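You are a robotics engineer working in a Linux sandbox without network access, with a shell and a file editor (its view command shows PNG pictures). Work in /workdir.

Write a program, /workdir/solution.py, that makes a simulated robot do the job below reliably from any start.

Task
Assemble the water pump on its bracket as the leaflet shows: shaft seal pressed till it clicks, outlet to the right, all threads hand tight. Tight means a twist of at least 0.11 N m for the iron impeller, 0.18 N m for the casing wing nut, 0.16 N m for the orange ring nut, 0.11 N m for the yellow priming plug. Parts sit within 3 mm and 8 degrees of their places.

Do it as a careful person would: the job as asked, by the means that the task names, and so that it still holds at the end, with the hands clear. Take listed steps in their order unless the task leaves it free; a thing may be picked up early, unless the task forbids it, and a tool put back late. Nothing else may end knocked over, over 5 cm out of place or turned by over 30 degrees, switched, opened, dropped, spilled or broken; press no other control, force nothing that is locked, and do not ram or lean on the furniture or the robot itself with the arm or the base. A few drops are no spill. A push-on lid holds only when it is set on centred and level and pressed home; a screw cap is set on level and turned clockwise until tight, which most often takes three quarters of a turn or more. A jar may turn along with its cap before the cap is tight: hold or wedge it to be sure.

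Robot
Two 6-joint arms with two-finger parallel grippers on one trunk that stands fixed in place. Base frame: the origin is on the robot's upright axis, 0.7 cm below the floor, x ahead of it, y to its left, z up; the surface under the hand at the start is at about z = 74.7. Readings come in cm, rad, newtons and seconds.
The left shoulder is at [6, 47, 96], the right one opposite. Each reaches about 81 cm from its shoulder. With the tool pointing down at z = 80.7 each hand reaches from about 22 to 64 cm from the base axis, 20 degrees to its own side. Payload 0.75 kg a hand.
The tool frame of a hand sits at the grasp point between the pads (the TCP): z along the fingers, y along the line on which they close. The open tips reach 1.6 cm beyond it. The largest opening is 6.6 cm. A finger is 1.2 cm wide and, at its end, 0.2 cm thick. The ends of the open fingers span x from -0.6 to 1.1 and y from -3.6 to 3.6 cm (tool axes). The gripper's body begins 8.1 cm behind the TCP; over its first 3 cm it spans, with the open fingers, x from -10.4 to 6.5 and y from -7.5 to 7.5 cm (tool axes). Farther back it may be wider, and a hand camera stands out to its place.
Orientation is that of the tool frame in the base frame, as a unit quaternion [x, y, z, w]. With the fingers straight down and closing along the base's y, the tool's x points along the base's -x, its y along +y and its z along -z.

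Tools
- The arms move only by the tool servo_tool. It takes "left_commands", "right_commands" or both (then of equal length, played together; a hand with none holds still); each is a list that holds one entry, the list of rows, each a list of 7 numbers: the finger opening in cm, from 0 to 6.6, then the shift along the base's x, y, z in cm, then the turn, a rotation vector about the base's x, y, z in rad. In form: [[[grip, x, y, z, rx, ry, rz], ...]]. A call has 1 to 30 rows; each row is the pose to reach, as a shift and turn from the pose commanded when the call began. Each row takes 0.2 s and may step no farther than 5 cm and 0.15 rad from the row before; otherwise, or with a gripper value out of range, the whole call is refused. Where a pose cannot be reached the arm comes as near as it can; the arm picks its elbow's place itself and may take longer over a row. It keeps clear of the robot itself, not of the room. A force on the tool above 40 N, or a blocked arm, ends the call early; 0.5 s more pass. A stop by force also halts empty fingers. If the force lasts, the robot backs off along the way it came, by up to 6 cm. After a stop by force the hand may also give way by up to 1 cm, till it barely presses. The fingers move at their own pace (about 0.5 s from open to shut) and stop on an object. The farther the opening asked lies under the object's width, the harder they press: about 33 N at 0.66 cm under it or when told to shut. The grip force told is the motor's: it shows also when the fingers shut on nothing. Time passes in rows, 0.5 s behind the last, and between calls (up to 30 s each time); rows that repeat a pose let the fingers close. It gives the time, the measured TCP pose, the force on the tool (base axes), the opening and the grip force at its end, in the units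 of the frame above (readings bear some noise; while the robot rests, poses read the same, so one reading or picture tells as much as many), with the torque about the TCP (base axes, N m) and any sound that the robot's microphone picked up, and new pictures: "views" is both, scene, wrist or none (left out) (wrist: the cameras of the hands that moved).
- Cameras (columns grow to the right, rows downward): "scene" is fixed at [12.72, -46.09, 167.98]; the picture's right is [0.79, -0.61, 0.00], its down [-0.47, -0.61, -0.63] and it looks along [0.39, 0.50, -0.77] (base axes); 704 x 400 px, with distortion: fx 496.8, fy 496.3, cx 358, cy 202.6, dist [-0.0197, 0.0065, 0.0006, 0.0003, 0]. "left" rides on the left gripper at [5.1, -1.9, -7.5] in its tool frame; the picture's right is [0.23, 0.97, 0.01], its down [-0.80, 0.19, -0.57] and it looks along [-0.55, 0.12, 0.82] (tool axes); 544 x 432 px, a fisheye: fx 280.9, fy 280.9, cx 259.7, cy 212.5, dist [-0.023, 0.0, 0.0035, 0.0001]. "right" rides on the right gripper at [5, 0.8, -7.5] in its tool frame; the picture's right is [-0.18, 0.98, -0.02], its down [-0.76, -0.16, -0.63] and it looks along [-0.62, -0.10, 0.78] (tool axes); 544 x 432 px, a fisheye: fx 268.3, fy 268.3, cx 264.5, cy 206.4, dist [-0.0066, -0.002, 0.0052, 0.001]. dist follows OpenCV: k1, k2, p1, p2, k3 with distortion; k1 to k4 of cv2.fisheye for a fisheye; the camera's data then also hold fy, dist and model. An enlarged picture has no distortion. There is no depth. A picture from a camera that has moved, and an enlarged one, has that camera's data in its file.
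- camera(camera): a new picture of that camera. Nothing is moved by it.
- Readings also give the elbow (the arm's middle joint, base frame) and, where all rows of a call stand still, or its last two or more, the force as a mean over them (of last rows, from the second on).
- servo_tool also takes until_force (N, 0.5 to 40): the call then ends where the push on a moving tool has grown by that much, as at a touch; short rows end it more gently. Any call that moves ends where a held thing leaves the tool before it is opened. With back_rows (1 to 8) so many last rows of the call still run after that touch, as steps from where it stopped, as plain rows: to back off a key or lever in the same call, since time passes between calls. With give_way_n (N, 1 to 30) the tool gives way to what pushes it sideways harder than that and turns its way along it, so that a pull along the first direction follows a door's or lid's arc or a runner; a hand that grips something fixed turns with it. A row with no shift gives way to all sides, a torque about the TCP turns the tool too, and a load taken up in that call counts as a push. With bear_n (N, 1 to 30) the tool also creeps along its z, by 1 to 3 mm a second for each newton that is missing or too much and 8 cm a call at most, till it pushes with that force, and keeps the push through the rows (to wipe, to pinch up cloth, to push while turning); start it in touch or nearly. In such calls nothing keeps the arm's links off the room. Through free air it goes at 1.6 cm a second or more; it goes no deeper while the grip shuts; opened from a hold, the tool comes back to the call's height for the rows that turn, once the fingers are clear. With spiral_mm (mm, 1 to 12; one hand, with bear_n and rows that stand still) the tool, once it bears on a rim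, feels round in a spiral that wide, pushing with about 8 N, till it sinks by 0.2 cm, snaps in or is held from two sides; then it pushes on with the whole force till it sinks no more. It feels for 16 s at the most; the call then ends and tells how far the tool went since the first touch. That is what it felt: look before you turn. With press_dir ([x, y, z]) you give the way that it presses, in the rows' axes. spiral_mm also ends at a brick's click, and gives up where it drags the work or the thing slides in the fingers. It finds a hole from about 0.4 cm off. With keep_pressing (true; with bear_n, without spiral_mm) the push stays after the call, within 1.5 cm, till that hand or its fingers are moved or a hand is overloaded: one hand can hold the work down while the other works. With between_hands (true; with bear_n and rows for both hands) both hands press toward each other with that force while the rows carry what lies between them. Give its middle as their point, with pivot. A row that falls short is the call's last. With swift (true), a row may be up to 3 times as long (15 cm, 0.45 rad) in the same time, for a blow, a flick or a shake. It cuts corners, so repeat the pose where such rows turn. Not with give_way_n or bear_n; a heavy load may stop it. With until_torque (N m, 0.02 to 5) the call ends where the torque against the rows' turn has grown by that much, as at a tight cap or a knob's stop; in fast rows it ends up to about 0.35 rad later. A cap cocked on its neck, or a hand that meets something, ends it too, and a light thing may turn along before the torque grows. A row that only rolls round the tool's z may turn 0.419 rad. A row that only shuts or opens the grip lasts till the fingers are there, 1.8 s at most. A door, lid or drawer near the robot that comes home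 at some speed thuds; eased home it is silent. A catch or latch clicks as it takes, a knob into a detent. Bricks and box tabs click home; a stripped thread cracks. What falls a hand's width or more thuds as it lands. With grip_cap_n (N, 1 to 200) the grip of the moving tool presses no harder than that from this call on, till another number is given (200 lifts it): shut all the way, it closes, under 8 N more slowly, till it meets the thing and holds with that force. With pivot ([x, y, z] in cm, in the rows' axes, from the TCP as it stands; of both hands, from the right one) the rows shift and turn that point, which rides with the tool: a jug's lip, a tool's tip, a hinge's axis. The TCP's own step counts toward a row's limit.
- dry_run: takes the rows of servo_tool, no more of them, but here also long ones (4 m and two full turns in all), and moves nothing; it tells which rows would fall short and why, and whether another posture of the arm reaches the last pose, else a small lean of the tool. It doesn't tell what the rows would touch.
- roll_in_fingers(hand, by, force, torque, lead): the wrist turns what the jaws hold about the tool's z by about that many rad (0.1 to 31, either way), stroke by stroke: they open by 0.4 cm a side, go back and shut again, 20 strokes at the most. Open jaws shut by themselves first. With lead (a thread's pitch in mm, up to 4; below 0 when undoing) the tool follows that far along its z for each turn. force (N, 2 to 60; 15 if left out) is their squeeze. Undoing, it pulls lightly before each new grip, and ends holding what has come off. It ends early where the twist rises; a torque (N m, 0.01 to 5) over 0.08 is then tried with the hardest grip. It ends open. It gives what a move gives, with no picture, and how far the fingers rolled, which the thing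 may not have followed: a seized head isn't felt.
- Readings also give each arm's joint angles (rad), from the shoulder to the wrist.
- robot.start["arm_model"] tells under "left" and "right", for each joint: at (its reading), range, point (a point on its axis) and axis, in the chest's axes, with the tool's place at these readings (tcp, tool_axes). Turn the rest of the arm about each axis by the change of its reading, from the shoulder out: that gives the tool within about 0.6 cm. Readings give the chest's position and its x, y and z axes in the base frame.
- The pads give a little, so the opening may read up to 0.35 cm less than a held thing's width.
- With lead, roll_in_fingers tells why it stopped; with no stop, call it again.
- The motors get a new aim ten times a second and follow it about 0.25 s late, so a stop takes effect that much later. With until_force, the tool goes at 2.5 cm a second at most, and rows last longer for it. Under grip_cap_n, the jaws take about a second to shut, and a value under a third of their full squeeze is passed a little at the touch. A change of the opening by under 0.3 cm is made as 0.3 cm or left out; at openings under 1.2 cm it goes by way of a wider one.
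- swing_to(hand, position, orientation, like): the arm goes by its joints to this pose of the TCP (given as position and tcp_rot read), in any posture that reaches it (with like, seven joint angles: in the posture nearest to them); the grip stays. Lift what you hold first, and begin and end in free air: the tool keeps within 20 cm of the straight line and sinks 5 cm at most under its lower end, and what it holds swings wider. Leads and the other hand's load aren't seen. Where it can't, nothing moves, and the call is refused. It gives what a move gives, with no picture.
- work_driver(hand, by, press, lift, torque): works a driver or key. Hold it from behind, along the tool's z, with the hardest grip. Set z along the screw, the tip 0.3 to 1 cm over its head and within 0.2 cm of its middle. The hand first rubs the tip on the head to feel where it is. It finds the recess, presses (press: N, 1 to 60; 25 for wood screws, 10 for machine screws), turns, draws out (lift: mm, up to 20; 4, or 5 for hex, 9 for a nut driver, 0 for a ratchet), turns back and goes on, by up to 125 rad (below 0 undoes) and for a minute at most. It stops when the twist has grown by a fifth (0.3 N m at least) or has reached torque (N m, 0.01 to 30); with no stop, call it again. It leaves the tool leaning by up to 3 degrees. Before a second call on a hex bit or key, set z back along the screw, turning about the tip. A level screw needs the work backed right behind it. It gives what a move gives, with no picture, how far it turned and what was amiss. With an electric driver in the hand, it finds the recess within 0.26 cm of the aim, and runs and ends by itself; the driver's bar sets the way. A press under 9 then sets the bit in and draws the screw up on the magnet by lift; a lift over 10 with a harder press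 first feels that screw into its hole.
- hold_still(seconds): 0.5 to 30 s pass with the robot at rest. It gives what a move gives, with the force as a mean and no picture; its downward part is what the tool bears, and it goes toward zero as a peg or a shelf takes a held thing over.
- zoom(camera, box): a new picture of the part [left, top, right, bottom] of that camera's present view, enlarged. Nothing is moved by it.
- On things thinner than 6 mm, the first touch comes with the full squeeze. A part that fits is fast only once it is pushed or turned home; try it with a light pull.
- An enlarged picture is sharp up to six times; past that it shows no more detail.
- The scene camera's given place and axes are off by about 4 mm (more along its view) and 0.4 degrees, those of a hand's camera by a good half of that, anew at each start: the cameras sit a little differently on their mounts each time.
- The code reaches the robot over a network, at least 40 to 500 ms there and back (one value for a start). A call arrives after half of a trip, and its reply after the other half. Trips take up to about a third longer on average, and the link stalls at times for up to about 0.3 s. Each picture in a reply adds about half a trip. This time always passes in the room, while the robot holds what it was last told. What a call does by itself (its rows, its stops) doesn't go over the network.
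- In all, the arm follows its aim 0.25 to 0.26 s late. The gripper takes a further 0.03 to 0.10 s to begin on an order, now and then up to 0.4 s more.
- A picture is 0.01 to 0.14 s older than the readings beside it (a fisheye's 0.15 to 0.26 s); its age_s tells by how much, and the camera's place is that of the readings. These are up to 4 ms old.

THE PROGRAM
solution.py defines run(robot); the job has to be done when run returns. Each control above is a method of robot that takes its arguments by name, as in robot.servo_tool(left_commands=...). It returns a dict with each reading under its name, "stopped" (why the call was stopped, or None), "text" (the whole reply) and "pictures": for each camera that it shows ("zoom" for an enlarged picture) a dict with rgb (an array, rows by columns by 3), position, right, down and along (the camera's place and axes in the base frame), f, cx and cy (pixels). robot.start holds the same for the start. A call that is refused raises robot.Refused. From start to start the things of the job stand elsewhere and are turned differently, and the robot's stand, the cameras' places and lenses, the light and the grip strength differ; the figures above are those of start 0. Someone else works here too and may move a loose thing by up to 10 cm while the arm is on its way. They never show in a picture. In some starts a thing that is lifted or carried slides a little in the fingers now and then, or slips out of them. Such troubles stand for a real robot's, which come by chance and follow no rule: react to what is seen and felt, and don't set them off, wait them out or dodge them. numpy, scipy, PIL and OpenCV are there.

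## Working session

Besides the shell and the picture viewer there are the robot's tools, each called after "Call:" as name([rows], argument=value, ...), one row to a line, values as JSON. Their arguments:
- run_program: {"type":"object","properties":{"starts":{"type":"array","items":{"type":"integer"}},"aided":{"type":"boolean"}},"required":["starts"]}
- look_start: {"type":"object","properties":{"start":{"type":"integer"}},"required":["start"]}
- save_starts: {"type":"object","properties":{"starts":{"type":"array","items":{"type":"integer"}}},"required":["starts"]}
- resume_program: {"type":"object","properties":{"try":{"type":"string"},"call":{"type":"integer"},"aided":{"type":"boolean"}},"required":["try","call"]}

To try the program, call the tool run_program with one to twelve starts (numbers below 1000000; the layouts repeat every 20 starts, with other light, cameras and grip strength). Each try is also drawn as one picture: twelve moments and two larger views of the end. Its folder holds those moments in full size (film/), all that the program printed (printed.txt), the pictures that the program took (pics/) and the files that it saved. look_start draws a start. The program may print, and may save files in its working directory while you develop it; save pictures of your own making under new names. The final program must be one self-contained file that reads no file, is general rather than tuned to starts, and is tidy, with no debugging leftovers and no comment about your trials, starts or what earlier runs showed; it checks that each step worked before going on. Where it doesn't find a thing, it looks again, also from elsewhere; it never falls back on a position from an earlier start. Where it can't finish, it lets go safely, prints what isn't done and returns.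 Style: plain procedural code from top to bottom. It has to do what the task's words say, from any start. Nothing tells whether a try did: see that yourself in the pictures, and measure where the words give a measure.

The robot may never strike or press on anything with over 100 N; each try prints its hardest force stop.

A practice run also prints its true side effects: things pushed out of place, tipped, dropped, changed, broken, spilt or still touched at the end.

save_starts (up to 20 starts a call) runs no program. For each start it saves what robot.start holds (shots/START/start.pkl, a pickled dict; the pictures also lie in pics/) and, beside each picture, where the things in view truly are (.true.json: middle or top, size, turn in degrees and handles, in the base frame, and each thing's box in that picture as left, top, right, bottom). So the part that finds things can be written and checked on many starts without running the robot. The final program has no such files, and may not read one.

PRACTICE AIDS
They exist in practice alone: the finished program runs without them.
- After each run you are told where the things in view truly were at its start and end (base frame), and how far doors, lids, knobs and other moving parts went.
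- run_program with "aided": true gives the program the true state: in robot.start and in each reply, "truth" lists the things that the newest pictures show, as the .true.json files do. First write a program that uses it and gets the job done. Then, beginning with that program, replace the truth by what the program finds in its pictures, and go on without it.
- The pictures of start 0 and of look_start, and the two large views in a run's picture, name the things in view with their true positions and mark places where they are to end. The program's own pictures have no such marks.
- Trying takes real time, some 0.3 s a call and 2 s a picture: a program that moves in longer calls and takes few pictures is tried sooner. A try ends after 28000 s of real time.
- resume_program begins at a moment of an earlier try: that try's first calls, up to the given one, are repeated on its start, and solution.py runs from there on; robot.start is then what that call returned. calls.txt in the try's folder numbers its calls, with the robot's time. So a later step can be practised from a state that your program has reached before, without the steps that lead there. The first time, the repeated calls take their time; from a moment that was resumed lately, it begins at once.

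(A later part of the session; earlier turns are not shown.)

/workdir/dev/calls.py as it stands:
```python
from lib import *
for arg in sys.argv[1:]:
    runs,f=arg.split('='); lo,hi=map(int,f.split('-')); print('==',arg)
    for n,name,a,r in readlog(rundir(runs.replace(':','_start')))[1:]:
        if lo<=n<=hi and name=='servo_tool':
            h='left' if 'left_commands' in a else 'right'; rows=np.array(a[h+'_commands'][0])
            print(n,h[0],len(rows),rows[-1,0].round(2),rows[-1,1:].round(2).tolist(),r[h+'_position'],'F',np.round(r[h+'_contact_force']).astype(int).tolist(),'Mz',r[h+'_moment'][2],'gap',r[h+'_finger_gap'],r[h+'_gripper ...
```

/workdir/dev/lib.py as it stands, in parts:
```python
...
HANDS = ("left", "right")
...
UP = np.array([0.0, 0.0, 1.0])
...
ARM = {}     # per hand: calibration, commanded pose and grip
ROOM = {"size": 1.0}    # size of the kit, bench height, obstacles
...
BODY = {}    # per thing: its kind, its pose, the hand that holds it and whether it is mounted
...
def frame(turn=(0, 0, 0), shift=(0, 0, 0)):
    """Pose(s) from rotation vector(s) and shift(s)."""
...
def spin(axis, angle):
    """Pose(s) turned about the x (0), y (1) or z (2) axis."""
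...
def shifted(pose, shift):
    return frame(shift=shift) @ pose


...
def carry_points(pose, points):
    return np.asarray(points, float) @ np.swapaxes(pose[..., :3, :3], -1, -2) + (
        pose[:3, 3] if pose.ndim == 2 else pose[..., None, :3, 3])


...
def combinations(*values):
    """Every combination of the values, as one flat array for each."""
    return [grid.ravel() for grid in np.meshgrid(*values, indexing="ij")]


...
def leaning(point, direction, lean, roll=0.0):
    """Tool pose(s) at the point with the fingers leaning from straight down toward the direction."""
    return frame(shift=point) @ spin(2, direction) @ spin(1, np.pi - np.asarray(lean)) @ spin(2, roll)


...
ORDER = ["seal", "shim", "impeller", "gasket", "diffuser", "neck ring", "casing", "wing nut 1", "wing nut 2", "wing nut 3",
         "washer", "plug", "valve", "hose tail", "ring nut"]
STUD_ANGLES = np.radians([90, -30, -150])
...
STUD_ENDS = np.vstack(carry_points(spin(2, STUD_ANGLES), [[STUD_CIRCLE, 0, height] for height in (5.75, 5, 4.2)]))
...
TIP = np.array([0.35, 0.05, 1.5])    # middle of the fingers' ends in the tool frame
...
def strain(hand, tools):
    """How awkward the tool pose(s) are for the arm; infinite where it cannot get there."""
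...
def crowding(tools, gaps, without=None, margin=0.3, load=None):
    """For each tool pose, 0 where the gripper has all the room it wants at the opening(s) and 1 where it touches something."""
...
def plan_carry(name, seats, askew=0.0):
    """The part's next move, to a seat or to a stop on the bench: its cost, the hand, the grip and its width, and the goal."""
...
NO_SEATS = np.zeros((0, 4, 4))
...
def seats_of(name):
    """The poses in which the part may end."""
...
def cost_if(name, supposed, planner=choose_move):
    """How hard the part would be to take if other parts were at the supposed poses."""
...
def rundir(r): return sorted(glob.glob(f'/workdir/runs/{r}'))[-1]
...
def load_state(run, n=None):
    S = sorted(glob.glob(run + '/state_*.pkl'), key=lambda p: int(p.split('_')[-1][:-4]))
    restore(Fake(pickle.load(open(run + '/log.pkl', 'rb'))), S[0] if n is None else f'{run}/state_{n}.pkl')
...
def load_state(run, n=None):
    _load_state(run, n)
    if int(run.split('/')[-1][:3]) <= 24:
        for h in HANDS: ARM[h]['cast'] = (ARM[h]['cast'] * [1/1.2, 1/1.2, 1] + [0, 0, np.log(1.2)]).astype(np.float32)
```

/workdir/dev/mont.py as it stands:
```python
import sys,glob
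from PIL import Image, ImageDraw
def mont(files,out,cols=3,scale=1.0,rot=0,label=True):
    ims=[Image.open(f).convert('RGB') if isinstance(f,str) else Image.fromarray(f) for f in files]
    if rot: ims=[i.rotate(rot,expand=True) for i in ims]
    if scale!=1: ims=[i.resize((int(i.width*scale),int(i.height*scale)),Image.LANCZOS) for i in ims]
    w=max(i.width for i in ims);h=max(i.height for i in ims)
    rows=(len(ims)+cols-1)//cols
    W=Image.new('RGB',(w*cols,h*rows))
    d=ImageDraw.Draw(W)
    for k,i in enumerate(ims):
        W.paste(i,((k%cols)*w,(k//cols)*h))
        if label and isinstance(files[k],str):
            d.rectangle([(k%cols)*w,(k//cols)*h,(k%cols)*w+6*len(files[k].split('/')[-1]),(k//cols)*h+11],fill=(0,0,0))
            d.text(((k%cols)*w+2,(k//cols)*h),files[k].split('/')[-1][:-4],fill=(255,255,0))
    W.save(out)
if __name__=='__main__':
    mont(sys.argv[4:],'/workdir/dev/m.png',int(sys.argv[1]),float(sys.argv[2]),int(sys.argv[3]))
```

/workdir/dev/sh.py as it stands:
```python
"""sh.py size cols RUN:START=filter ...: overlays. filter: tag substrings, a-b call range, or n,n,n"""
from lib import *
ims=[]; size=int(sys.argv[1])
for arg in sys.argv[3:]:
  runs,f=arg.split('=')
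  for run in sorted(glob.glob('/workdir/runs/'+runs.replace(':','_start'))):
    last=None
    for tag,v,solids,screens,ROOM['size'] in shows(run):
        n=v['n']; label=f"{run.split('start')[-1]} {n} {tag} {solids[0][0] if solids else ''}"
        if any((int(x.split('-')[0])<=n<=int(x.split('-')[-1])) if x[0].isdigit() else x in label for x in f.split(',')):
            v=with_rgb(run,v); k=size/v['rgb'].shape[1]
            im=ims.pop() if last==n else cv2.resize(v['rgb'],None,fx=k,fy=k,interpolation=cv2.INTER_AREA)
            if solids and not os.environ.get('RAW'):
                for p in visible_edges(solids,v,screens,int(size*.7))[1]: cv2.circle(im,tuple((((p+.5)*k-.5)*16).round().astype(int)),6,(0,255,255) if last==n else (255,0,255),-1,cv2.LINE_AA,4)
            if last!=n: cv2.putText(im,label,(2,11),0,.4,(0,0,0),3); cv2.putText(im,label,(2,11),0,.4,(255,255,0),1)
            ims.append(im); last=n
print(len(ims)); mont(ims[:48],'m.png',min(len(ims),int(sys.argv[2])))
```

```bash
cd /workdir/dev; ./lg 035:297 '.' 1550-1660 200; python3 calls.py 035:297=1560-1577;  python3 sh.py 300 6 035:297=1550-1660
```

```text
== 035_start297
1550 SEATED washer [-.2 0 0 -.9 1.1 1.3] ([51.7, -8.7, 82.4], -57.0, 0)
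1550 STATE plug mount
1550 plan plug .00 ('left', False, ([52., 52.]), (3.1)) 47.72 
1550 plan plug .25 ('left', False, ([53., 53.]), (3.1)) 61.30 
1550 plan plug -.25 ('left', False, ([50., 50]), (2.8)) 60.17 
1550 plan plug .55 None inf 
1550 plan plug -.55 ('left', False, ([48., 48.]), (3.1)) 54.42 
1553 sight plug [-2.11 -5.6 1.5 .03 .87 .26] .19
1564 sight plug [-1. -.95 .23 -1.45 -.13 .19] .16
1571 SETBACK something bars the way to the plug 
1573 !! (left hand): the arm was blocked (hand on something outside)
1575 !! left hand (row 11: joint 6 at its end (1 is at the shoulder); short by .4 
1579 inspect plug [62.41 -1.21 1.05] tilt 90.26 .18
1583 inspect washer [51.42 -9.21 7.91] tilt .07 .02
1583 STATE plug mount
1583 plan plug .00 ('left', False, ([50., 50]), (3.1)) 47.88 
1583 plan plug .25 ('left', False, ([51., 51.]), (3.1)) 58.63 
1583 plan plug -.25 ('left', False, ([51., 51.]), (2.8)) 59.80 
1583 plan plug .55 None inf 
1583 plan plug -.55 ('left', False, ([48., 48.]), (3.1)) 56.32 
1586 sight plug [.05 -2.71 1.47 -.47 1.39 .79] .18
1596 sight plug [-.46 -.91 -.25 -1.07 .88 -.29] .19
1609 at grip [-3.11 -2.53 -14.27] 13.80
1610 gap .00 3.08 19.80
1610 SETBACK the fingers have missed the plug 
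1615 inspect plug [64.17 1.04 -.05] tilt 57.48 -.26
1619 inspect plug [61.02 1.36 .45] tilt 60.42 -.25
1619 STATE plug find_again
1643 inspect plug [66.02 .22 .27] tilt 58.42 -.13
1646 inspect plug [64.5 -1.48 1.74] tilt 120.86 .02
1650 inspect washer [51.41 -9.22 7.92] tilt .21 -.00
1650 STATE plug mount
1650 plan plug .00 None inf 
1650 plan plug .25 None inf 
1650 plan plug -.25 None inf 
1650 plan plug .55 None inf 
1650 plan plug -.55 None inf 
1650 SETBACK no grip reaches the plug 
1656 inspect plug [64.43 -1.47 1.65] tilt 120.54 .03
1660 inspect washer [51.42 -9.22 7.93] tilt .11 -.00
1660 STATE plug mount
1660 plan plug .00 None inf 
1660 plan plug .25 None inf 
1660 plan plug -.25 None inf 
1660 plan plug .55 None inf 
1660 plan plug -.55 None inf 
1660 SETBACK no grip reaches the plug 
== 035:297=1560-1577
1560 l 1 4.08 [-0.24, -0.21, -0.17, -0.01, -0.01, -0.0] [61.56, 0.37, 79.02] F [18, -10, -1] Mz -0.01 gap 4.11 0.0
1561 l 1 4.08 [-0.26, 0.03, -0.91, -0.0, -0.0, -0.0] [61.61, 0.37, 79.14] F [18, -8, 4] Mz 0.02 gap 4.11 0.1
1562 l 1 4.08 [-0.73, -0.21, -1.77, 0.02, 0.01, -0.01] [61.65, 0.37, 79.19] F [0, 5, 16] Mz -0.42 gap 4.11 0.1
1563 l 1 4.08 [-0.62, -0.34, -0.93, 0.01, 0.0, -0.01] [61.76, 0.3, 79.16] F [-7, 9, 22] Mz -0.68 gap 4.11 0.1
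1565 l 1 4.08 [0.36, -0.54, 2.47, -0.01, -0.01, -0.01] [61.59, 0.3, 79.01] F [10, -3, 4] Mz 0.29 gap 4.11 0.1
1566 l 1 4.08 [-0.69, -0.22, 0.1, 0.02, -0.0, -0.02] [61.46, 0.48, 79.21] F [26, -12, 2] Mz 0.12 gap 4.11 0.0
1567 l 1 4.08 [-0.57, -0.46, -0.14, -0.01, -0.01, -0.0] [61.5, 0.54, 79.29] F [24, -7, 4] Mz -0.06 gap 4.11 0.2
1568 l 1 4.08 [-0.66, -0.54, -0.13, -0.0, -0.0, -0.01] [61.52, 0.53, 79.41] F [26, -7, 3] Mz 0.02 gap 4.11 0.0
1569 l 1 4.08 [-0.7, -0.53, -0.12, -0.01, 0.01, -0.01] [61.53, 0.63, 79.39] F [26, -7, 4] Mz -0.01 gap 4.11 0.1
1570 l 1 4.08 [-0.72, -0.61, -0.12, 0.0, -0.0, -0.01] [61.49, 0.65, 79.34] F [30, -6, 3] Mz -0.06 gap 4.11 0.0
1571 l 1 4.08 [-0.96, -0.39, -1.47, 0.02, -0.0, -0.02] [61.55, 0.68, 79.43] F [13, 3, 16] Mz -0.33 gap 4.11 0.0
1572 l 2 5.11 [0.0, 0.0, 0.0, 0.0, 0.0, 0.0] [61.63, 0.83, 79.37] F [11, 6, 14] Mz -0.53 gap 4.93 0.0
1573 l 30 5.11 [4.47, 2.52, 4.7, 1.73, -1.73, -1.48] [61.25, 1.89, 77.57] F [-5, 2, 4] Mz -0.35 gap 5.07 0.1
1574 l 30 5.11 [3.87, 1.66, 16.39, 1.88, -1.31, -1.11] [64.95, 3.01, 91.84] F [4, -5, -8] Mz -0.18 gap 5.12 0.1
1575 l 30 5.11 [-14.07, 30.63, 10.25, -1.42, 0.93, 1.6] [64.22, 3.15, 94.41] F [7, -7, -6] Mz -0.15 gap 5.12 0.0
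1577 l 19 6.6 [29.56, -40.84, -19.07, -0.36, -0.69, -1.05] [59.03, 6.43, 81.79] F [-12, 7, 4] Mz -0.18 gap 6.6 0.1
14
```

View /workdir/dev/m.png

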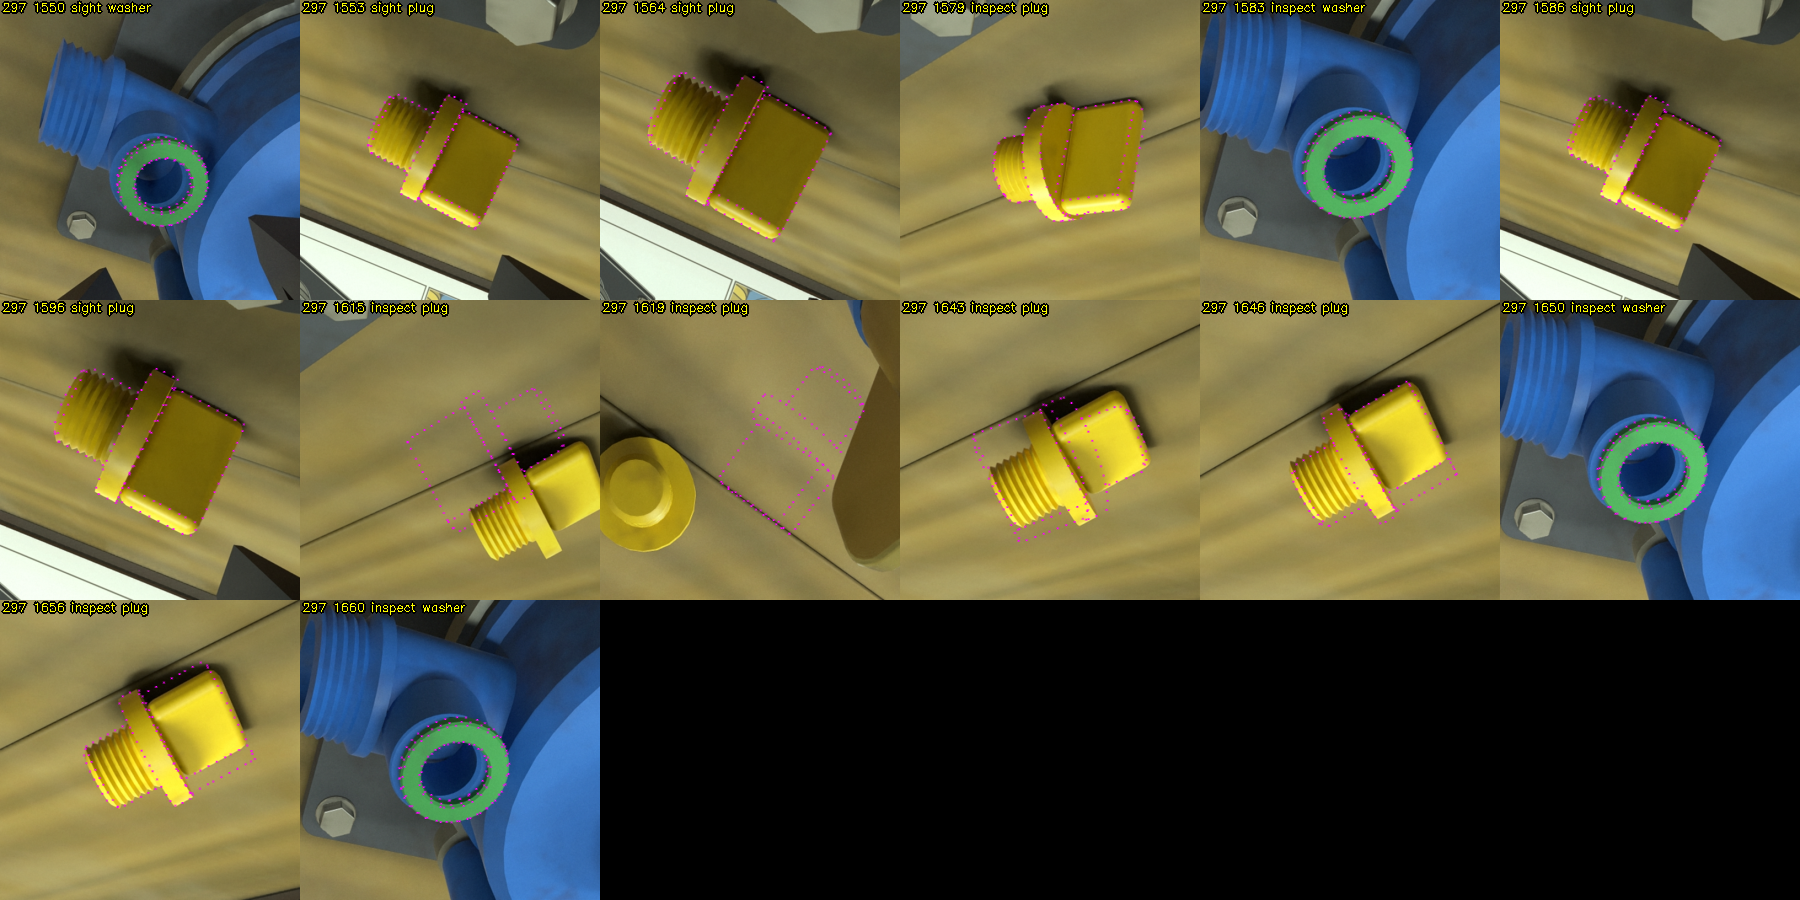

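```bash
cd /workdir/dev; ./b e10 >/dev/null; cat > t.py <<'E'
from lib import *
import time
run=rundir('035_start297')
for st in (193, 466, 633, 669):
    load_state(run, st)
    print(st, 'plug', BODY['plug']['pose'][:3,3], BODY['plug']['pose'][:3,2], 'bracket', BODY['bracket']['pose'][:3,3], [ARM[h]['shoulder'] for h in HANDS])
    inner = {part: seats_of(part)[0] for part in ORDER[:ORDER.index("casing")]}
    pump = inner | {part: seats_of(part)[0] for part in ("casing", "hose tail")}
    t=time.time()
    print('now', cost_if('plug', {}), 'inner', cost_if('plug', inner), 'pump', cost_if('plug', pump, plan_carry), cost_if('plug', pump), time.time()-t)
    for a in (0,.25,-.25,.55,-.55):
        c,h,g,w,goal=plan_carry('plug', NO_SEATS, a); tool=BODY['plug']['pose']@g
        print(a, round(c,1), h, w, tool[:3,2], tool[:3,1], strain(h,tool), crowding(tool[None], w+.8, 'plug'))
E
python3 t.py; ls -d /workdir/runs/*start{17,217,237,257,277,117} 2>/dev/null
```

```text
193 plug [62.37 -1.   75.55] [0.43 0.9  0.  ] bracket [52.37 -3.22 77.8 ] [array([ 5.99, 47.01, 96.  ]), array([  5.99, -46.99,  96.  ])]
now 38.21232012740798 inner 38.1809214920673 pump 38.1809214920673 38.1809214920673 2.2723445892333984
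0 38.2 left 3.0835751103750724 [ 0.59 -0.53 -0.61] [ 0.43  0.84 -0.32] 4.992378966384589 [1.13]
0.25 55.8 left 3.5835751103750724 [ 0.7  -0.39 -0.6 ] [0.5  0.86 0.02] 4.748288745831996 [1.24]
-0.25 54.1 left 3.263581466845584 [ 0.58 -0.49 -0.65] [0.64 0.77 0.  ] 5.385005645455184 [1.38]
0.55 inf left 1.5848388538325586 [-0.04 -0.27  0.96] [-0.99 -0.1  -0.06] inf [9.48]
-0.55 54.3 left 4.183575110375072 [ 0.57 -0.47 -0.67] [ 0.62  0.78 -0.02] 4.9401879677052705 [1.29]
466 plug [62.37 -1.   75.55] [0.43 0.9  0.  ] bracket [52.37 -3.22 77.8 ] [array([ 5.99, 47.01, 96.  ]), array([  5.99, -46.99,  96.  ])]
now 38.21232012740798 inner 38.1809214920673 pump 38.1809214920673 38.1809214920673 1.8084847927093506
0 38.2 left 3.0835751103750724 [ 0.59 -0.53 -0.61] [ 0.43  0.84 -0.32] 4.992378966384589 [1.13]
0.25 55.8 left 3.5835751103750724 [ 0.7  -0.39 -0.6 ] [0.5  0.86 0.02] 4.748288745831996 [1.24]
-0.25 54.1 left 3.263581466845584 [ 0.58 -0.49 -0.65] [0.64 0.77 0.  ] 5.385005645455184 [1.38]
0.55 inf left 1.5848388538325586 [-0.04 -0.27  0.96] [-0.99 -0.1  -0.06] inf [9.48]
-0.55 54.3 left 4.183575110375072 [ 0.57 -0.47 -0.67] [ 0.62  0.78 -0.02] 4.9401879677052705 [1.29]
633 plug [62.37 -1.   75.55] [0.43 0.9  0.  ] bracket [52.37 -3.22 77.8 ] [array([ 5.99, 47.01, 96.  ]), array([  5.99, -46.99,  96.  ])]
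now 38.1809214920673 inner 38.1809214920673 pump 38.1809214920673 38.1809214920673 1.7972729206085205
0 38.2 left 3.0835751103750724 [ 0.59 -0.53 -0.61] [ 0.43  0.84 -0.32] 4.992378966384589 [1.13]
0.25 55.8 left 3.5835751103750724 [ 0.7  -0.39 -0.6 ] [0.5  0.86 0.02] 4.748288745831996 [1.24]
-0.25 54.2 left 3.263581466845584 [ 0.58 -0.49 -0.65] [0.64 0.77 0.  ] 5.385005645455184 [1.38]
0.55 inf left 1.5848388538325586 [-0.04 -0.27  0.96] [-0.99 -0.1  -0.06] inf [9.48]
-0.55 54.0 left 4.183575110375072 [ 0.57 -0.47 -0.67] [ 0.62  0.78 -0.02] 4.9401879677052705 [1.29]
669 plug [62.37 -1.   75.55] [0.43 0.9  0.  ] bracket [52.37 -3.22 77.8 ] [array([ 5.99, 47.01, 96.  ]), array([  5.99, -46.99,  96.  ])]
now 38.21232012740798 inner 38.21232012740798 pump 38.1809214920673 38.1809214920673 1.8032400608062744
0 38.2 left 3.0835751103750724 [ 0.59 -0.53 -0.61] [ 0.43  0.84 -0.32] 4.992378966384589 [1.13]
0.25 55.8 left 3.5835751103750724 [ 0.7  -0.39 -0.6 ] [0.5  0.86 0.02] 4.748288745831996 [1.24]
-0.25 54.1 left 3.263581466845584 [ 0.58 -0.49 -0.65] [0.64 0.77 0.  ] 5.385005645455184 [1.38]
0.55 inf left 1.5848388538325586 [-0.04 -0.27  0.96] [-0.99 -0.1  -0.06] inf [9.48]
-0.55 54.3 left 4.183575110375072 [ 0.57 -0.47 -0.67] [ 0.62  0.78 -0.02] 4.9401879677052705 [1.29]
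/workdir/runs/023_start17
/workdir/runs/024_start17
/workdir/runs/026_start217
/workdir/runs/029_start277
```

View /workdir/runs/035_start297/film.png

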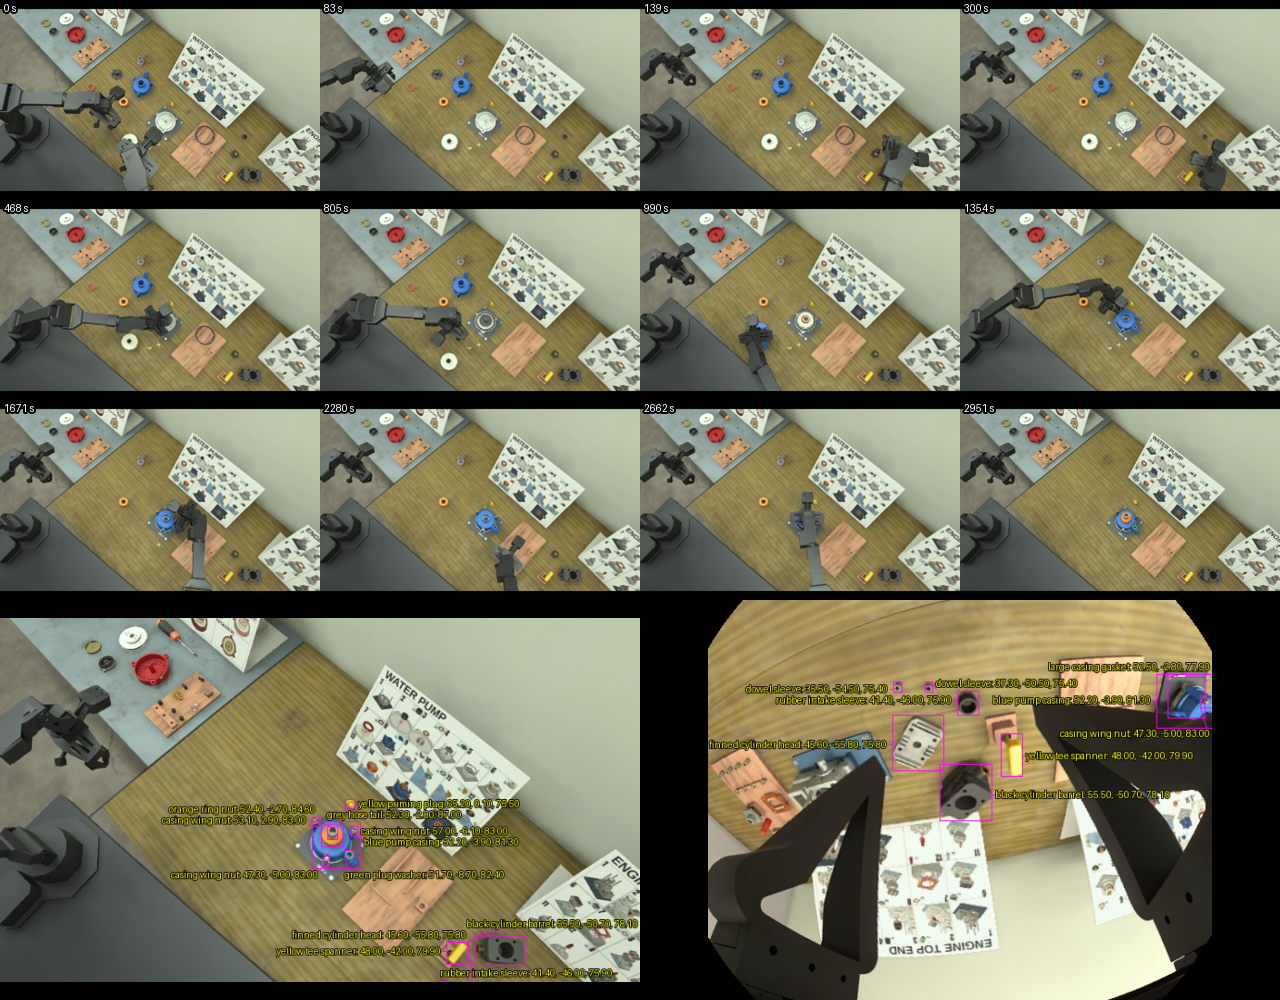

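```bash
cd /workdir/dev; cat > t.py <<'E'
from lib import *
import time
run=rundir('035_start297')
load_state(run, 193)
P=BODY['plug']['pose']; c=carry_points(P,[0,0,1.43]); print(c, ROOM['bench'], carry_points(BODY['bracket']['pose'],STUD_ENDS)[::3])
for up in (0,0.5):
  for hand in HANDS:
    h,l,r=combinations(np.radians(np.arange(-120,121,5)),np.radians(np.arange(30,73,3)),np.radians(np.arange(-180,180,10)))
    T=leaning(c+up*UP,h,l)@spin(2,r)@frame(shift=-TIP+[0,0,0.3])
    s=np.maximum(strain(hand,T),strain(hand,shifted(T,1.5*UP))); ok=s<np.inf
    cr=np.full(len(T),9.); cr[ok]=crowding(T[ok],[2.6,3.4],'plug')
    print(up,hand,ok.sum(),(cr<0.8).sum())
    for rr in np.unique(r):
        m=np.flatnonzero(r==rr); i=m[cr[m].argmin()]
        if cr[i]<1.15: print('  roll',round(np.degrees(rr)),'head',round(np.degrees(h[i])),'lean',round(np.degrees(l[i])),'strain',s[i].round(1),'crowd',cr[i].round(2),'y_z',T[i,2,1].round(2),'n ok',(cr[m]<0.85).sum())
E
python3 t.py; for r in 024:17 026:217 029:277; do ./lg $r 'plug' | head -8; done
```

```text
[63.    0.28 75.55] 74.58550719329847 [[53.06  2.54 83.55]
 [57.01 -6.69 83.55]
 [47.04 -5.5  83.55]]
0 left 874 0
  roll -30 head -45 lean 51 strain 5.3 crowd 0.9 y_z -0.39 n ok 0
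  roll -20 head -40 lean 51 strain 5.4 crowd 1.01 y_z -0.27 n ok 0
  roll -10 head -35 lean 51 strain 5.3 crowd 1.08 y_z -0.13 n ok 0
  roll 0 head -30 lean 54 strain 5.3 crowd 1.13 y_z 0.0 n ok 0
0 right 440 0
0.5 left 1236 14
  roll -150 head -45 lean 51 strain 4.8 crowd 1.03 y_z -0.39 n ok 0
  roll -140 head -45 lean 48 strain 4.9 crowd 1.04 y_z -0.48 n ok 0
  roll -130 head -35 lean 48 strain 5.4 crowd 1.03 y_z -0.57 n ok 0
  roll -120 head -45 lean 51 strain 4.9 crowd 1.05 y_z -0.67 n ok 0
  roll -110 head -35 lean 48 strain 4.9 crowd 0.99 y_z -0.7 n ok 0
  roll -100 head -35 lean 51 strain 4.9 crowd 0.97 y_z -0.77 n ok 0
  roll -90 head -35 lean 48 strain 5.0 crowd 1.0 y_z -0.74 n ok 0
  roll -80 head -55 lean 57 strain 4.8 crowd 1.05 y_z -0.83 n ok 0
  roll -70 head -35 lean 48 strain 5.0 crowd 1.0 y_z -0.7 n ok 0
  roll -60 head -55 lean 57 strain 4.8 crowd 0.91 y_z -0.73 n ok 0
  roll -50 head -55 lean 57 strain 4.8 crowd 0.7 y_z -0.64 n ok 5
  roll -40 head -55 lean 57 strain 4.8 crowd 0.44 y_z -0.54 n ok 6
  roll -30 head -50 lean 51 strain 5.0 crowd 0.58 y_z -0.39 n ok 3
  roll -20 head -35 lean 51 strain 4.9 crowd 0.92 y_z -0.27 n ok 0
  roll -10 head -35 lean 48 strain 5.2 crowd 1.02 y_z -0.13 n ok 0
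  roll 0 head -30 lean 51 strain 5.0 crowd 1.14 y_z 0.0 n ok 0
  roll 20 head -55 lean 60 strain 4.5 crowd 0.92 y_z 0.3 n ok 0
  roll 30 head -55 lean 57 strain 4.6 crowd 0.92 y_z 0.42 n ok 0
  roll 40 head -55 lean 54 strain 4.8 crowd 1.01 y_z 0.52 n ok 0
  roll 50 head -50 lean 51 strain 4.8 crowd 0.97 y_z 0.6 n ok 0
  roll 60 head -55 lean 54 strain 4.7 crowd 0.94 y_z 0.7 n ok 0
  roll 70 head -45 lean 48 strain 5.0 crowd 0.81 y_z 0.7 n ok 2
  roll 80 head -45 lean 48 strain 4.9 crowd 0.8 y_z 0.73 n ok 1
  roll 90 head -45 lean 48 strain 4.9 crowd 0.88 y_z 0.74 n ok 0
  roll 100 head -55 lean 54 strain 6.6 crowd 0.97 y_z 0.8 n ok 0
  roll 110 head -50 lean 51 strain 5.5 crowd 0.86 y_z 0.73 n ok 0
  roll 120 head -50 lean 51 strain 6.4 crowd 0.75 y_z 0.67 n ok 1
  roll 130 head -50 lean 48 strain 6.8 crowd 0.83 y_z 0.57 n ok 1
0.5 right 732 0
== 024_start17
182 inspect plug [61.94 61.51 1.54] tilt 68.10 -.12
185 inspect plug [59.7 61.4 1.06] tilt 60.14 -.29
189 inspect plug [62.22 61.27 1.64] tilt 66.03 -.15
192 inspect plug [67.44 56.23 1.48] tilt 78.00 -.18
195 inspect plug [66.87 54.05 1.86] tilt 89.09 -.31
199 inspect plug [66.95 54.22 1.6 ] tilt 82.03 -.25
203 inspect plug [53.44 -29.76 .38] tilt 67.18 -.19
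== 026_start217
181 inspect plug [62.32 -1.01 1. ] tilt 89.72 .12
193 STATE plug carry
196 sight plug [-1.89 -3.7 1.23 -.91 -.62 -.1 ] .19
200 sight plug [-.37 -2.04 .48 .11 -.29 1.3 ] .15
228 inspect plug [27.55 -10.13 .87] tilt 89.57 .20
1453 STATE plug mount
1453 plan plug .00 ('right', True, ([49., 40]), (2.1)) 6.18 
== 029_start277
181 inspect plug [62.45 -.93 .91] tilt 89.82 .22
193 STATE plug carry
196 sight plug [.07 -.6 1.77 -1.17 -.65 1.19] .17
200 sight plug [-.33 -.34 .22 .13 .13 .11] .17
238 inspect plug [27.84 -9.91 .86] tilt 89.74 .24
1956 STATE plug mount
1956 plan plug .00 ('right', True, ([38., 52.]), (.5)) 4.73 
```

```bash
cd /workdir/dev; python3 t_blk.py 035:297 1550 plug 1558 1563 1571;  python3 t_blk.py 035:297 1583 plug 1600 1609; python3 calls.py 035:297=1597-1612; cat src/10_geometry.py
```

```text
1558 left [62.64  1.32 78.85] crowd [0.96] [20.0, -12.0, 0.3] [0.42, 1.09, 0.25]
    bracket 0.53 [ 4.9  -3.05 -8.03] [53.08  3.16 80.59] | rev 0.22 [ 5.63 -3.07 -6.79] [53.39  2.5  79.35]
    gasket 1.53 [ 6.42 -3.05 -8.03] [52.1   3.19 79.43] | rev 0.84 [ 7.1  -3.52 -6.19] [52.63  1.83 78.05]
    impeller 2.29 [ 2.36 -4.02 -4.25] [56.71  0.27 80.75] | rev 1.69 [ 4.56 -5.55 -3.83] [54.92 -1.21 79.36]
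    neck ring 2.3 [ 2.36 -4.66 -6.28] [55.16  0.82 82.09] | rev 1.7 [ 3.4  -7.25 -5.11] [54.14 -1.98 81.52]
    plug 0.73 [0.83 2.1  1.5 ] [63.93  2.3  76.68] | rev 0.58 [1.16 1.38 2.01] [63.75  1.43 76.39]
    wing nut 1 0.53 [ 2.15 -4.02 -7.34] [54.89  1.92 82.62] | rev -0.21 [ 1.69 -4.22 -8.52] [54.35  2.38 83.7 ]
    diffuser 1.47 [ 1.81 -7.6  -7.3 ] [53.62 -1.12 84.06] | rev 0.52 [ 3.5  -5.04 -5.06] [55.03 -0.14 80.67]
    casing 0.06 [ 4.9  -3.05 -8.03] [53.08  3.16 80.59] | rev -0.2 [ 5.32 -2.7  -7.27] [53.44  3.06 79.73]
    obst 1.5 [ 0.83 -2.    1.5 ] [62.21 -1.15 78.06] bench 2.052859910758812
1563 left [62.85  1.46 79.29] crowd [0.9] [-6.8, 9.3, 22.1] [-0.16, 1.51, -0.68]
    bracket 0.62 [ 4.9  -3.05 -8.03] [53.21  3.25 80.56] | rev 0.25 [ 5.75 -3.2  -6.88] [53.39  2.5  79.35]
    gasket 1.52 [ 6.42 -3.05 -8.03] [52.28  3.25 79.37] | rev 0.86 [ 7.09 -3.58 -6.17] [52.87  1.8  78.05]
    impeller 2.45 [ 2.36 -4.02 -4.25] [56.85  0.39 80.94] | rev 1.91 [ 4.8  -5.66 -3.86] [54.92 -1.21 79.36]
    neck ring 2.45 [ 1.81 -7.6  -7.3 ] [53.63 -0.98 84.14] | rev 1.87 [ 3.58 -7.36 -5.07] [54.14 -1.98 81.52]
    plug 1.04 [0.83 2.1  1.5 ] [64.23  2.41 77.17] | rev 0.96 [1.58 1.24 1.99] [63.73  1.43 76.61]
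    wing nut 1 0.52 [ 2.15 -4.02 -7.34] [54.93  2.06 82.7 ] | rev -0.18 [ 1.72 -4.33 -8.41] [54.35  2.38 83.7 ]
    diffuser 1.61 [ 1.81 -7.6  -7.3 ] [53.63 -0.98 84.14] | rev 0.67 [ 3.67 -5.24 -5.21] [54.9  -0.12 80.81]
    casing 0.16 [ 4.9  -3.05 -8.03] [53.21  3.25 80.56] | rev -0.15 [ 5.42 -2.83 -7.35] [53.44  3.06 79.73]
    obst 1.94 [ 0.83 -2.    1.5 ] [62.48 -1.03 78.52] bench 2.5303931483996536
1571 left [62.77  1.89 79.69] crowd [0.82] [12.6, 2.9, 15.8] [0.06, 1.92, -0.33]
    bracket 0.95 [ 4.9  -3.05 -8.03] [53.09  3.59 80.75] | rev 0.49 [ 5.85 -3.39 -6.54] [53.39  2.5  79.35]
    gasket 1.86 [ 6.42 -3.05 -8.03] [52.18  3.58 79.53] | rev 0.97 [ 7.5  -3.94 -6.23] [52.38  1.85 78.05]
    impeller 2.69 [ 2.15 -4.02 -3.72] [57.24  0.48 81.12] | rev 2.18 [ 5.06 -5.75 -3.75] [54.75 -0.99 79.36]
    neck ring 2.66 [ 1.81 -7.6  -7.3 ] [53.48 -0.62 84.34] | rev 2.13 [ 3.78 -7.45 -4.91] [53.99 -1.79 81.52]
    plug 1.55 [0.83 2.1  1.5 ] [64.19  2.85 77.59] | rev 1.44 [1.9  1.02 2.44] [63.73  1.43 76.61]
    wing nut 1 0.27 [ 2.15 -4.02 -7.34] [54.78  2.42 82.93] | rev -0.11 [ 1.79 -4.49 -7.99] [54.35  2.38 83.7 ]
    diffuser 1.91 [ 1.81 -7.6  -7.3 ] [53.48 -0.62 84.34] | rev 0.84 [ 3.8  -5.43 -4.84] [54.9  -0.12 80.81]
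    casing 0.48 [ 4.9  -3.05 -8.03] [53.09  3.59 80.75] | rev 0.04 [ 6.37 -3.01 -7.14] [52.83  3.14 79.11]
    obst 2.47 [ 0.83 -2.    1.5 ] [62.44 -0.6  78.91] bench 2.9548513761529875
1600 left [62.52  1.2  78.4 ] crowd [0.96] [12.0, -3.8, 6.3] [-0.08, 1.1, -0.75]
    bracket 0.53 [ 4.9  -3.05 -8.03] [53.1   3.17 80.68] | rev 0.31 [ 5.1  -3.31 -7.13] [53.39  2.5  80.06]
    gasket 1.68 [ 6.42 -3.05 -8.03] [52.07  3.28 79.58] | rev 0.91 [ 7.21 -3.65 -6.17] [52.38  1.85 78.05]
    impeller 2.15 [ 2.36 -3.99 -4.25] [56.68  0.21 80.52] | rev 1.5 [ 4.3  -5.58 -3.85] [54.92 -1.21 79.36]
    neck ring 2.19 [ 1.81 -7.6  -7.3 ] [53.7  -1.31 83.9 ] | rev 1.54 [ 3.32 -7.15 -5.42] [53.99 -1.79 81.52]
    wing nut 1 0.59 [ 3.08 -3.05 -8.94] [53.8   3.51 82.57] | rev -0.11 [ 1.79 -4.13 -8.71] [54.35  2.38 83.7 ]
    diffuser 1.3 [ 1.81 -7.6  -7.3 ] [53.7  -1.31 83.9 ] | rev 0.47 [ 3.34 -5.03 -5.15] [55.03 -0.14 80.67]
    casing 0.07 [ 4.9  -3.05 -8.03] [53.1   3.17 80.68] | rev -0.16 [ 5.36 -2.7  -7.19] [53.44  3.06 79.73]
    plug 0.75 [0.83 2.06 1.5 ] [63.72  2.23 76.23] | rev 0.59 [1.12 1.25 1.72] [63.32  1.45 76.14]
    obst 1.07 [ 0.83 -1.96  1.5 ] [62.01 -1.19 77.49] bench 1.6151314674492596
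1609 left [62.44  1.26 78.35] crowd [0.9] [17.6, -2.5, 13.8] [-0.07, 1.9, -0.43]
    bracket 0.63 [ 4.9  -3.05 -8.03] [53.04  3.27 80.66] | rev 0.38 [ 5.03 -3.38 -7.06] [53.39  2.5  80.06]
    gasket 1.75 [ 6.42 -3.05 -8.03] [52.01  3.41 79.56] | rev 0.98 [ 7.12 -3.77 -6.07] [52.38  1.85 78.05]
    impeller 2.12 [ 2.15 -3.99 -3.72] [57.05 -0.01 80.27] | rev 1.44 [ 4.29 -5.55 -4.01] [54.75 -0.99 79.36]
    neck ring 2.09 [ 1.81 -7.6  -7.3 ] [53.6  -1.26 83.81] | rev 1.5 [ 3.32 -7.13 -5.6 ] [53.79 -1.6  81.52]
    wing nut 1 0.61 [ 3.08 -3.05 -8.94] [53.74  3.58 82.55] | rev -0.18 [ 1.72 -4.15 -8.67] [54.35  2.38 83.7 ]
    diffuser 1.24 [ 1.81 -7.6  -7.3 ] [53.6  -1.26 83.81] | rev 0.47 [ 3.22 -5.09 -5.1 ] [55.03 -0.14 80.67]
    casing 0.17 [ 4.9  -3.05 -8.03] [53.04  3.27 80.66] | rev -0.09 [ 5.29 -2.78 -7.11] [53.44  3.06 79.73]
    plug 0.79 [0.83 2.07 1.5 ] [63.66  2.32 76.2 ] | rev 0.63 [1.03 1.2  1.78] [63.32  1.45 76.14]
    obst 1.1 [ 0.83 -1.97  1.5 ] [61.91 -1.12 77.4 ] bench 1.5831743158160947
== 035:297=1597-1612
1597 l 1 4.08 [-0.39, -0.08, -0.46, 0.02, -0.0, -0.01] [61.7, 0.29, 78.49] F [18, -12, -4] Mz -0.16 gap 4.06 0.1
1598 l 1 4.08 [-0.39, -0.15, -0.34, 0.01, -0.0, -0.02] [61.56, 0.33, 78.3] F [19, -10, -5] Mz -0.11 gap 4.05 0.0
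1599 l 1 4.08 [-0.31, -0.04, -0.95, -0.0, -0.0, -0.0] [61.53, 0.41, 78.04] F [17, -7, 2] Mz -0.34 gap 4.05 0.1
1600 l 1 4.08 [-0.35, -0.1, -0.99, -0.0, -0.0, -0.0] [61.6, 0.27, 78.23] F [12, -4, 6] Mz -0.75 gap 4.05 0.1
1601 l 1 4.08 [-0.4, -0.17, -0.32, 0.01, -0.0, -0.01] [61.59, 0.3, 78.26] F [10, 0, 7] Mz -0.29 gap 4.08 0.1
1602 l 1 4.08 [-0.41, -0.2, -0.3, 0.01, -0.01, -0.02] [61.55, 0.3, 78.28] F [19, -7, 7] Mz -0.24 gap 4.05 0.2
1603 l 1 4.08 [-0.38, -0.21, -0.32, 0.01, -0.01, -0.02] [61.59, 0.26, 78.32] F [18, -6, 8] Mz -0.19 gap 4.06 0.0
1604 l 1 4.08 [-0.45, -0.15, -1.12, 0.01, -0.0, -0.01] [61.64, 0.23, 78.47] F [11, 0, 16] Mz -0.64 gap 4.1 0.1
1605 l 1 4.08 [-0.53, -0.11, -1.26, 0.01, 0.01, -0.0] [61.68, 0.14, 78.49] F [-3, 12, 26] Mz -1.0 gap 4.08 0.1
1606 l 1 4.08 [0.07, -0.2, 0.68, 0.0, 0.01, -0.0] [61.62, 0.18, 78.37] F [-2, 12, 20] Mz -0.62 gap 4.06 0.1
1607 l 1 4.08 [-0.06, -0.16, 0.67, 0.01, 0.01, -0.0] [61.51, 0.27, 78.2] F [2, 9, 13] Mz -0.07 gap 4.01 0.1
1608 l 1 4.08 [-0.18, -0.24, 0.49, 0.01, 0.0, -0.01] [61.4, 0.36, 78.05] F [10, 1, 8] Mz 0.44 gap 3.98 0.1
1609 l 1 4.08 [-0.39, -0.03, -0.8, 0.01, -0.01, -0.01] [61.54, 0.34, 78.18] F [18, -2, 14] Mz -0.43 gap 4.06 0.0
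1610 l 2 0.0 [0.0, 0.0, 0.0, 0.0, 0.0, 0.0] [61.53, 0.32, 78.18] F [8, 3, 14] Mz -0.56 gap 0.0 19.8
1611 l 2 1.0 [0.0, 0.0, 0.0, 0.0, 0.0, 0.0] [61.53, 0.32, 78.18] F [9, 4, 15] Mz -0.46 gap 1.0 0.2
1612 l 15 1.0 [5.8, 3.76, 9.77, -0.11, -0.03, 0.14] [61.74, 0.28, 82.42] F [16, -12, -9] Mz 0.03 gap 1.0 0.0
"""Assemble the water pump on its bracket with two arms and their hand cameras.

Lengths are in cm, angles in rad, and a pose is a 4 x 4 matrix in the base frame.
"""
from collections import namedtuple
from functools import cache, lru_cache, reduce
from operator import itemgetter

import cv2
import numpy as np
from numpy.linalg import inv, norm
from scipy import ndimage, sparse
from scipy.sparse.csgraph import connected_components
from scipy.spatial import ConvexHull, KDTree
from scipy.spatial.transform import Rotation

cv2.setNumThreads(1)

HANDS = ("left", "right")
OTHER = {"left": "right", "right": "left"}
UP = np.array([0.0, 0.0, 1.0])

LINK = {}    # the robot, its latest readings and the sounds that it has heard
ARM = {}     # per hand: calibration, commanded pose and grip
ROOM = {"size": 1.0}    # size of the kit, bench height, obstacles
# grips tried, things mistaken for parts, where lost parts last were, and threads that may have eased
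PAST = {"grips": [], "mistakes": [], "places": {}, "eased": set()}
BODY = {}    # per thing: its kind, its pose, the hand that holds it and whether it is mounted


class Setback(Exception):
    """A step has not worked out."""


# ---------------------------------------------------------------- geometry

def frame(turn=(0, 0, 0), shift=(0, 0, 0)):
    """Pose(s) from rotation vector(s) and shift(s)."""
    turn, shift = np.broadcast_arrays(np.asarray(turn, float), np.asarray(shift, float))
    pose = np.zeros(turn.shape[:-1] + (4, 4))
    matrix = Rotation.from_rotvec(turn.reshape(-1, 3).copy()).as_matrix()
    pose[..., :3, :3] = matrix.reshape(turn.shape + (3,))
    pose[..., :3, 3] = shift
    pose[..., 3, 3] = 1
    return pose


def spin(axis, angle):
    """Pose(s) turned about the x (0), y (1) or z (2) axis."""
    angle = np.asarray(angle, float)
    i, j = (axis + 1) % 3, (axis + 2) % 3
    pose = np.zeros(angle.shape + (4, 4)) + np.eye(4)
    pose[..., i, i] = pose[..., j, j] = np.cos(angle)
    pose[..., j, i] = np.sin(angle)
    pose[..., i, j] = -np.sin(angle)
    return pose


def shifted(pose, shift):
    return frame(shift=shift) @ pose


def turned(pose, point, angle):
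    """The pose turned about the upright line through the point."""
    return frame(np.multiply.outer(angle, UP), point) @ frame(shift=-point) @ pose


def nudged(pose, twist):
    """The pose turned about its own origin by twist[:3] and shifted by twist[3:]."""
    twist = np.asarray(twist, float)
    result = frame(twist[..., :3]) @ pose
    result[..., :3, 3] = pose[..., :3, 3] + twist[..., 3:]
    return result


def twist_between(start, end):
    """The twist that nudges start into end."""
    turn = end[..., :3, :3] @ np.swapaxes(start[..., :3, :3], -1, -2)
    return np.concatenate([Rotation.from_matrix(turn).as_rotvec(), end[..., :3, 3] - start[..., :3, 3]], -1)


def carry_points(pose, points):
    return np.asarray(points, float) @ np.swapaxes(pose[..., :3, :3], -1, -2) + (
        pose[:3, 3] if pose.ndim == 2 else pose[..., None, :3, 3])


def unit(vectors):
    return vectors / (norm(vectors, axis=-1, keepdims=True) + 1e-12)


def wrapped(angle, period=2 * np.pi):
    return (angle + period / 2) % period - period / 2


def yaw_of(pose):
    return np.arctan2(pose[..., 1, 0], pose[..., 0, 0])


def tilt_of(pose):
    return np.arccos(np.clip(pose[..., 2, 2], -1, 1))


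def combinations(*values):
    """Every combination of the values, as one flat array for each."""
    return [grid.ravel() for grid in np.meshgrid(*values, indexing="ij")]


# ---------------------------------------------------------------- arms

UPPER_ARM, FOREARM, TOOL_LENGTH, ELBOW_CRANK = 30.585, 30.0, 19.98, 0.196
FULL_OPEN = 6.6
PLATFORM = np.array([19.5, 85.0])    # x of the front and z of the top of what the arms stand on


def forward(hand, joints):
    """Tool pose(s) for six joint angles, counted alike for both arms."""
    waist, shoulder, elbow, twist, pitch, roll = np.moveaxis(np.asarray(joints, float), -1, 0)
    return (frame(shift=ARM[hand]["shoulder"]) @ spin(2, waist) @ spin(1, shoulder + ELBOW_CRANK)
            @ frame(shift=UP * UPPER_ARM) @ spin(1, elbow - ELBOW_CRANK) @ frame(shift=UP * FOREARM)
            @ spin(2, twist) @ spin(1, pitch) @ spin(2, roll) @ frame(shift=UP * TOOL_LENGTH))


def wrist_offset(hand, tool):
    return tool[..., :3, 3] - TOOL_LENGTH * tool[..., :3, 2] - ARM[hand]["shoulder"]


def inverse(hand, tool):
    """Joint angles for tool pose(s); where a pose is too far the arm is stretched, but never straight."""
    wrist = wrist_offset(hand, tool)
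    cosine = (np.sum(wrist ** 2, -1) - UPPER_ARM ** 2 - FOREARM ** 2) / (2 * UPPER_ARM * FOREARM)
    bend = np.arccos(np.clip(cosine, -1, 0.962))
    waist = np.arctan2(wrist[..., 1], wrist[..., 0])
    lift = (np.arctan2(norm(wrist[..., :2], axis=-1), wrist[..., 2])
            - np.arctan2(FOREARM * np.sin(bend), UPPER_ARM + FOREARM * np.cos(bend)))
    rest = spin(1, -lift - bend) @ spin(2, -waist) @ tool
    return np.stack([waist, lift - ELBOW_CRANK, bend + ELBOW_CRANK,
                     np.arctan2(rest[..., 1, 2], rest[..., 0, 2]), tilt_of(rest),
                     np.arctan2(rest[..., 2, 1], -rest[..., 2, 0])], -1)


def heading(hand, point):
    """Direction from the shoulder to the point(s), seen from above."""
    offset = np.asarray(point)[..., :2] - ARM[hand]["shoulder"][:2]
    return np.arctan2(offset[..., 1], offset[..., 0])


def leaning(point, direction, lean, roll=0.0):
    """Tool pose(s) at the point with the fingers leaning from straight down toward the direction."""
    return frame(shift=point) @ spin(2, direction) @ spin(1, np.pi - np.asarray(lean)) @ spin(2, roll)


def command(name, **arguments):
    reply = getattr(LINK["robot"], name)(**arguments)
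    if "left_position" in reply:
        LINK["readings"] = reply
    LINK["heard"] += str(reply.get("heard") or "")
    return reply


def read_pose(hand):
    """The tool pose as the motors tell it."""
    readings = LINK["readings"]
    return frame(Rotation.from_quat(readings[hand + "_tcp_rot"]).as_rotvec(), readings[hand + "_position"])


def gap_of(hand):
    return LINK["readings"][hand + "_finger_gap"]


def shut_on_nothing(hand):
    return gap_of(hand) < 0.06


def with_offsets(hand, pose, offsets):
    joints = inverse(hand, pose)
    return forward(hand, joints + offsets) @ inv(forward(hand, joints)) @ pose


def tool_pose(hand):
    """Where the tool truly is."""
    return ARM[hand]["base"] @ with_offsets(hand, read_pose(hand), ARM[hand]["offsets"])


def as_read(hand, pose):
    """What the motors read when the tool truly is at the pose(s)."""
    return with_offsets(hand, inv(ARM[hand]["base"]) @ pose, -ARM[hand]["offsets"])


def begin(robot):
    start = robot.start
    LINK.update(robot=robot, readings=start, heard="")
    for hand in HANDS:
        lens = {key: value for key, value in start["pictures"][hand].items() if key != "rgb"}
        ARM[hand] = dict(shoulder=np.add(start["chest position"], start["arm_model"][hand]["point"][1]),
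                         offsets=np.zeros(6), base=np.eye(4), slack=np.zeros(6), grip=FULL_OPEN, lens=lens,
                         size=start["pictures"][hand]["rgb"].shape[1::-1],
                         mount=inv(read_pose(hand)) @ given_pose(lens), cast=0)
        ARM[hand]["aim"] = forward(hand, joints_now(hand) - sag_of(joints_now(hand)))


# ---------------------------------------------------------------- cameras

def given_pose(picture):
    axes = np.column_stack([picture["right"], picture["down"], picture["along"]])
    return frame(Rotation.from_matrix(axes).as_rotvec(), picture["position"])


def fisheye_gain(view, angle):
    return 1 + sum(k * angle ** (2 * n + 2) for n, k in enumerate(view["dist"]))


def project(view, points):
    """Pixels of base-frame points in a hand picture or an enlarged one."""
    local = carry_points(inv(view["pose"]), points)
    if view.get("model") == "fisheye":
        radius = norm(local[..., :2], axis=-1, keepdims=True) + 1e-9
        angle = np.arctan2(radius, local[..., 2:])
        flat = local[..., :2] / radius * angle * fisheye_gain(view, np.minimum(angle, 1.3))
    else:
        flat = local[..., :2] / np.maximum(local[..., 2:], 1e-3)
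    return flat * [view["f"], view.get("fy", view["f"])] + [view["cx"], view["cy"]]


def lens_rays(view, pixels):
    """Unit rays through the pixels, in the camera's own axes."""
    flat = (np.asarray(pixels, float) - [view["cx"], view["cy"]]) / [view["f"], view.get("fy", view["f"])]
    radius = norm(flat, axis=-1, keepdims=True) + 1e-9
    angle = np.arctan(radius)
    if view.get("model") == "fisheye":
        for _ in range(6):
            angle = radius / fisheye_gain(view, angle)
    return np.concatenate([flat / radius * np.sin(angle), np.cos(angle)], -1)


def camera_now(hand):
    return dict(ARM[hand]["lens"], pose=tool_pose(hand) @ ARM[hand]["mount"])


def as_view(camera, picture):
    """A picture with its camera's true pose and the state of both grippers."""
    view = dict(picture, camera=camera, grippers={hand: (tool_pose(hand), gap_of(hand)) for hand in HANDS})
    if camera in HANDS:
        view.update(pose=camera_now(camera)["pose"], read=read_pose(camera))
    else:
        view.update(pose=given_pose(picture))
    return view


def snapshot(hand):
    return as_view(hand, command("camera", camera=hand)["pictures"][hand])


def close_up(hand, points, margin=0.5):
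    """An enlarged picture that holds the points and a margin around them."""
    spots = np.reshape(points, (-1, 1, 3)) + margin * np.vstack([np.eye(3), -np.eye(3)])
    size = np.array(ARM[hand]["size"])
    pixels = np.clip(project(camera_now(hand), spots.reshape(-1, 3)), 0, size)
    half = np.clip(np.ptp(pixels, axis=0).max() / 2, 40, size.min() / 2)
    middle = np.clip((pixels.min(0) + pixels.max(0)) / 2, half, size - half)
    box = [int(value) for value in np.r_[middle - half, middle + half]]
    return as_view(hand, command("zoom", camera=hand, box=box)["pictures"]["zoom"])
```

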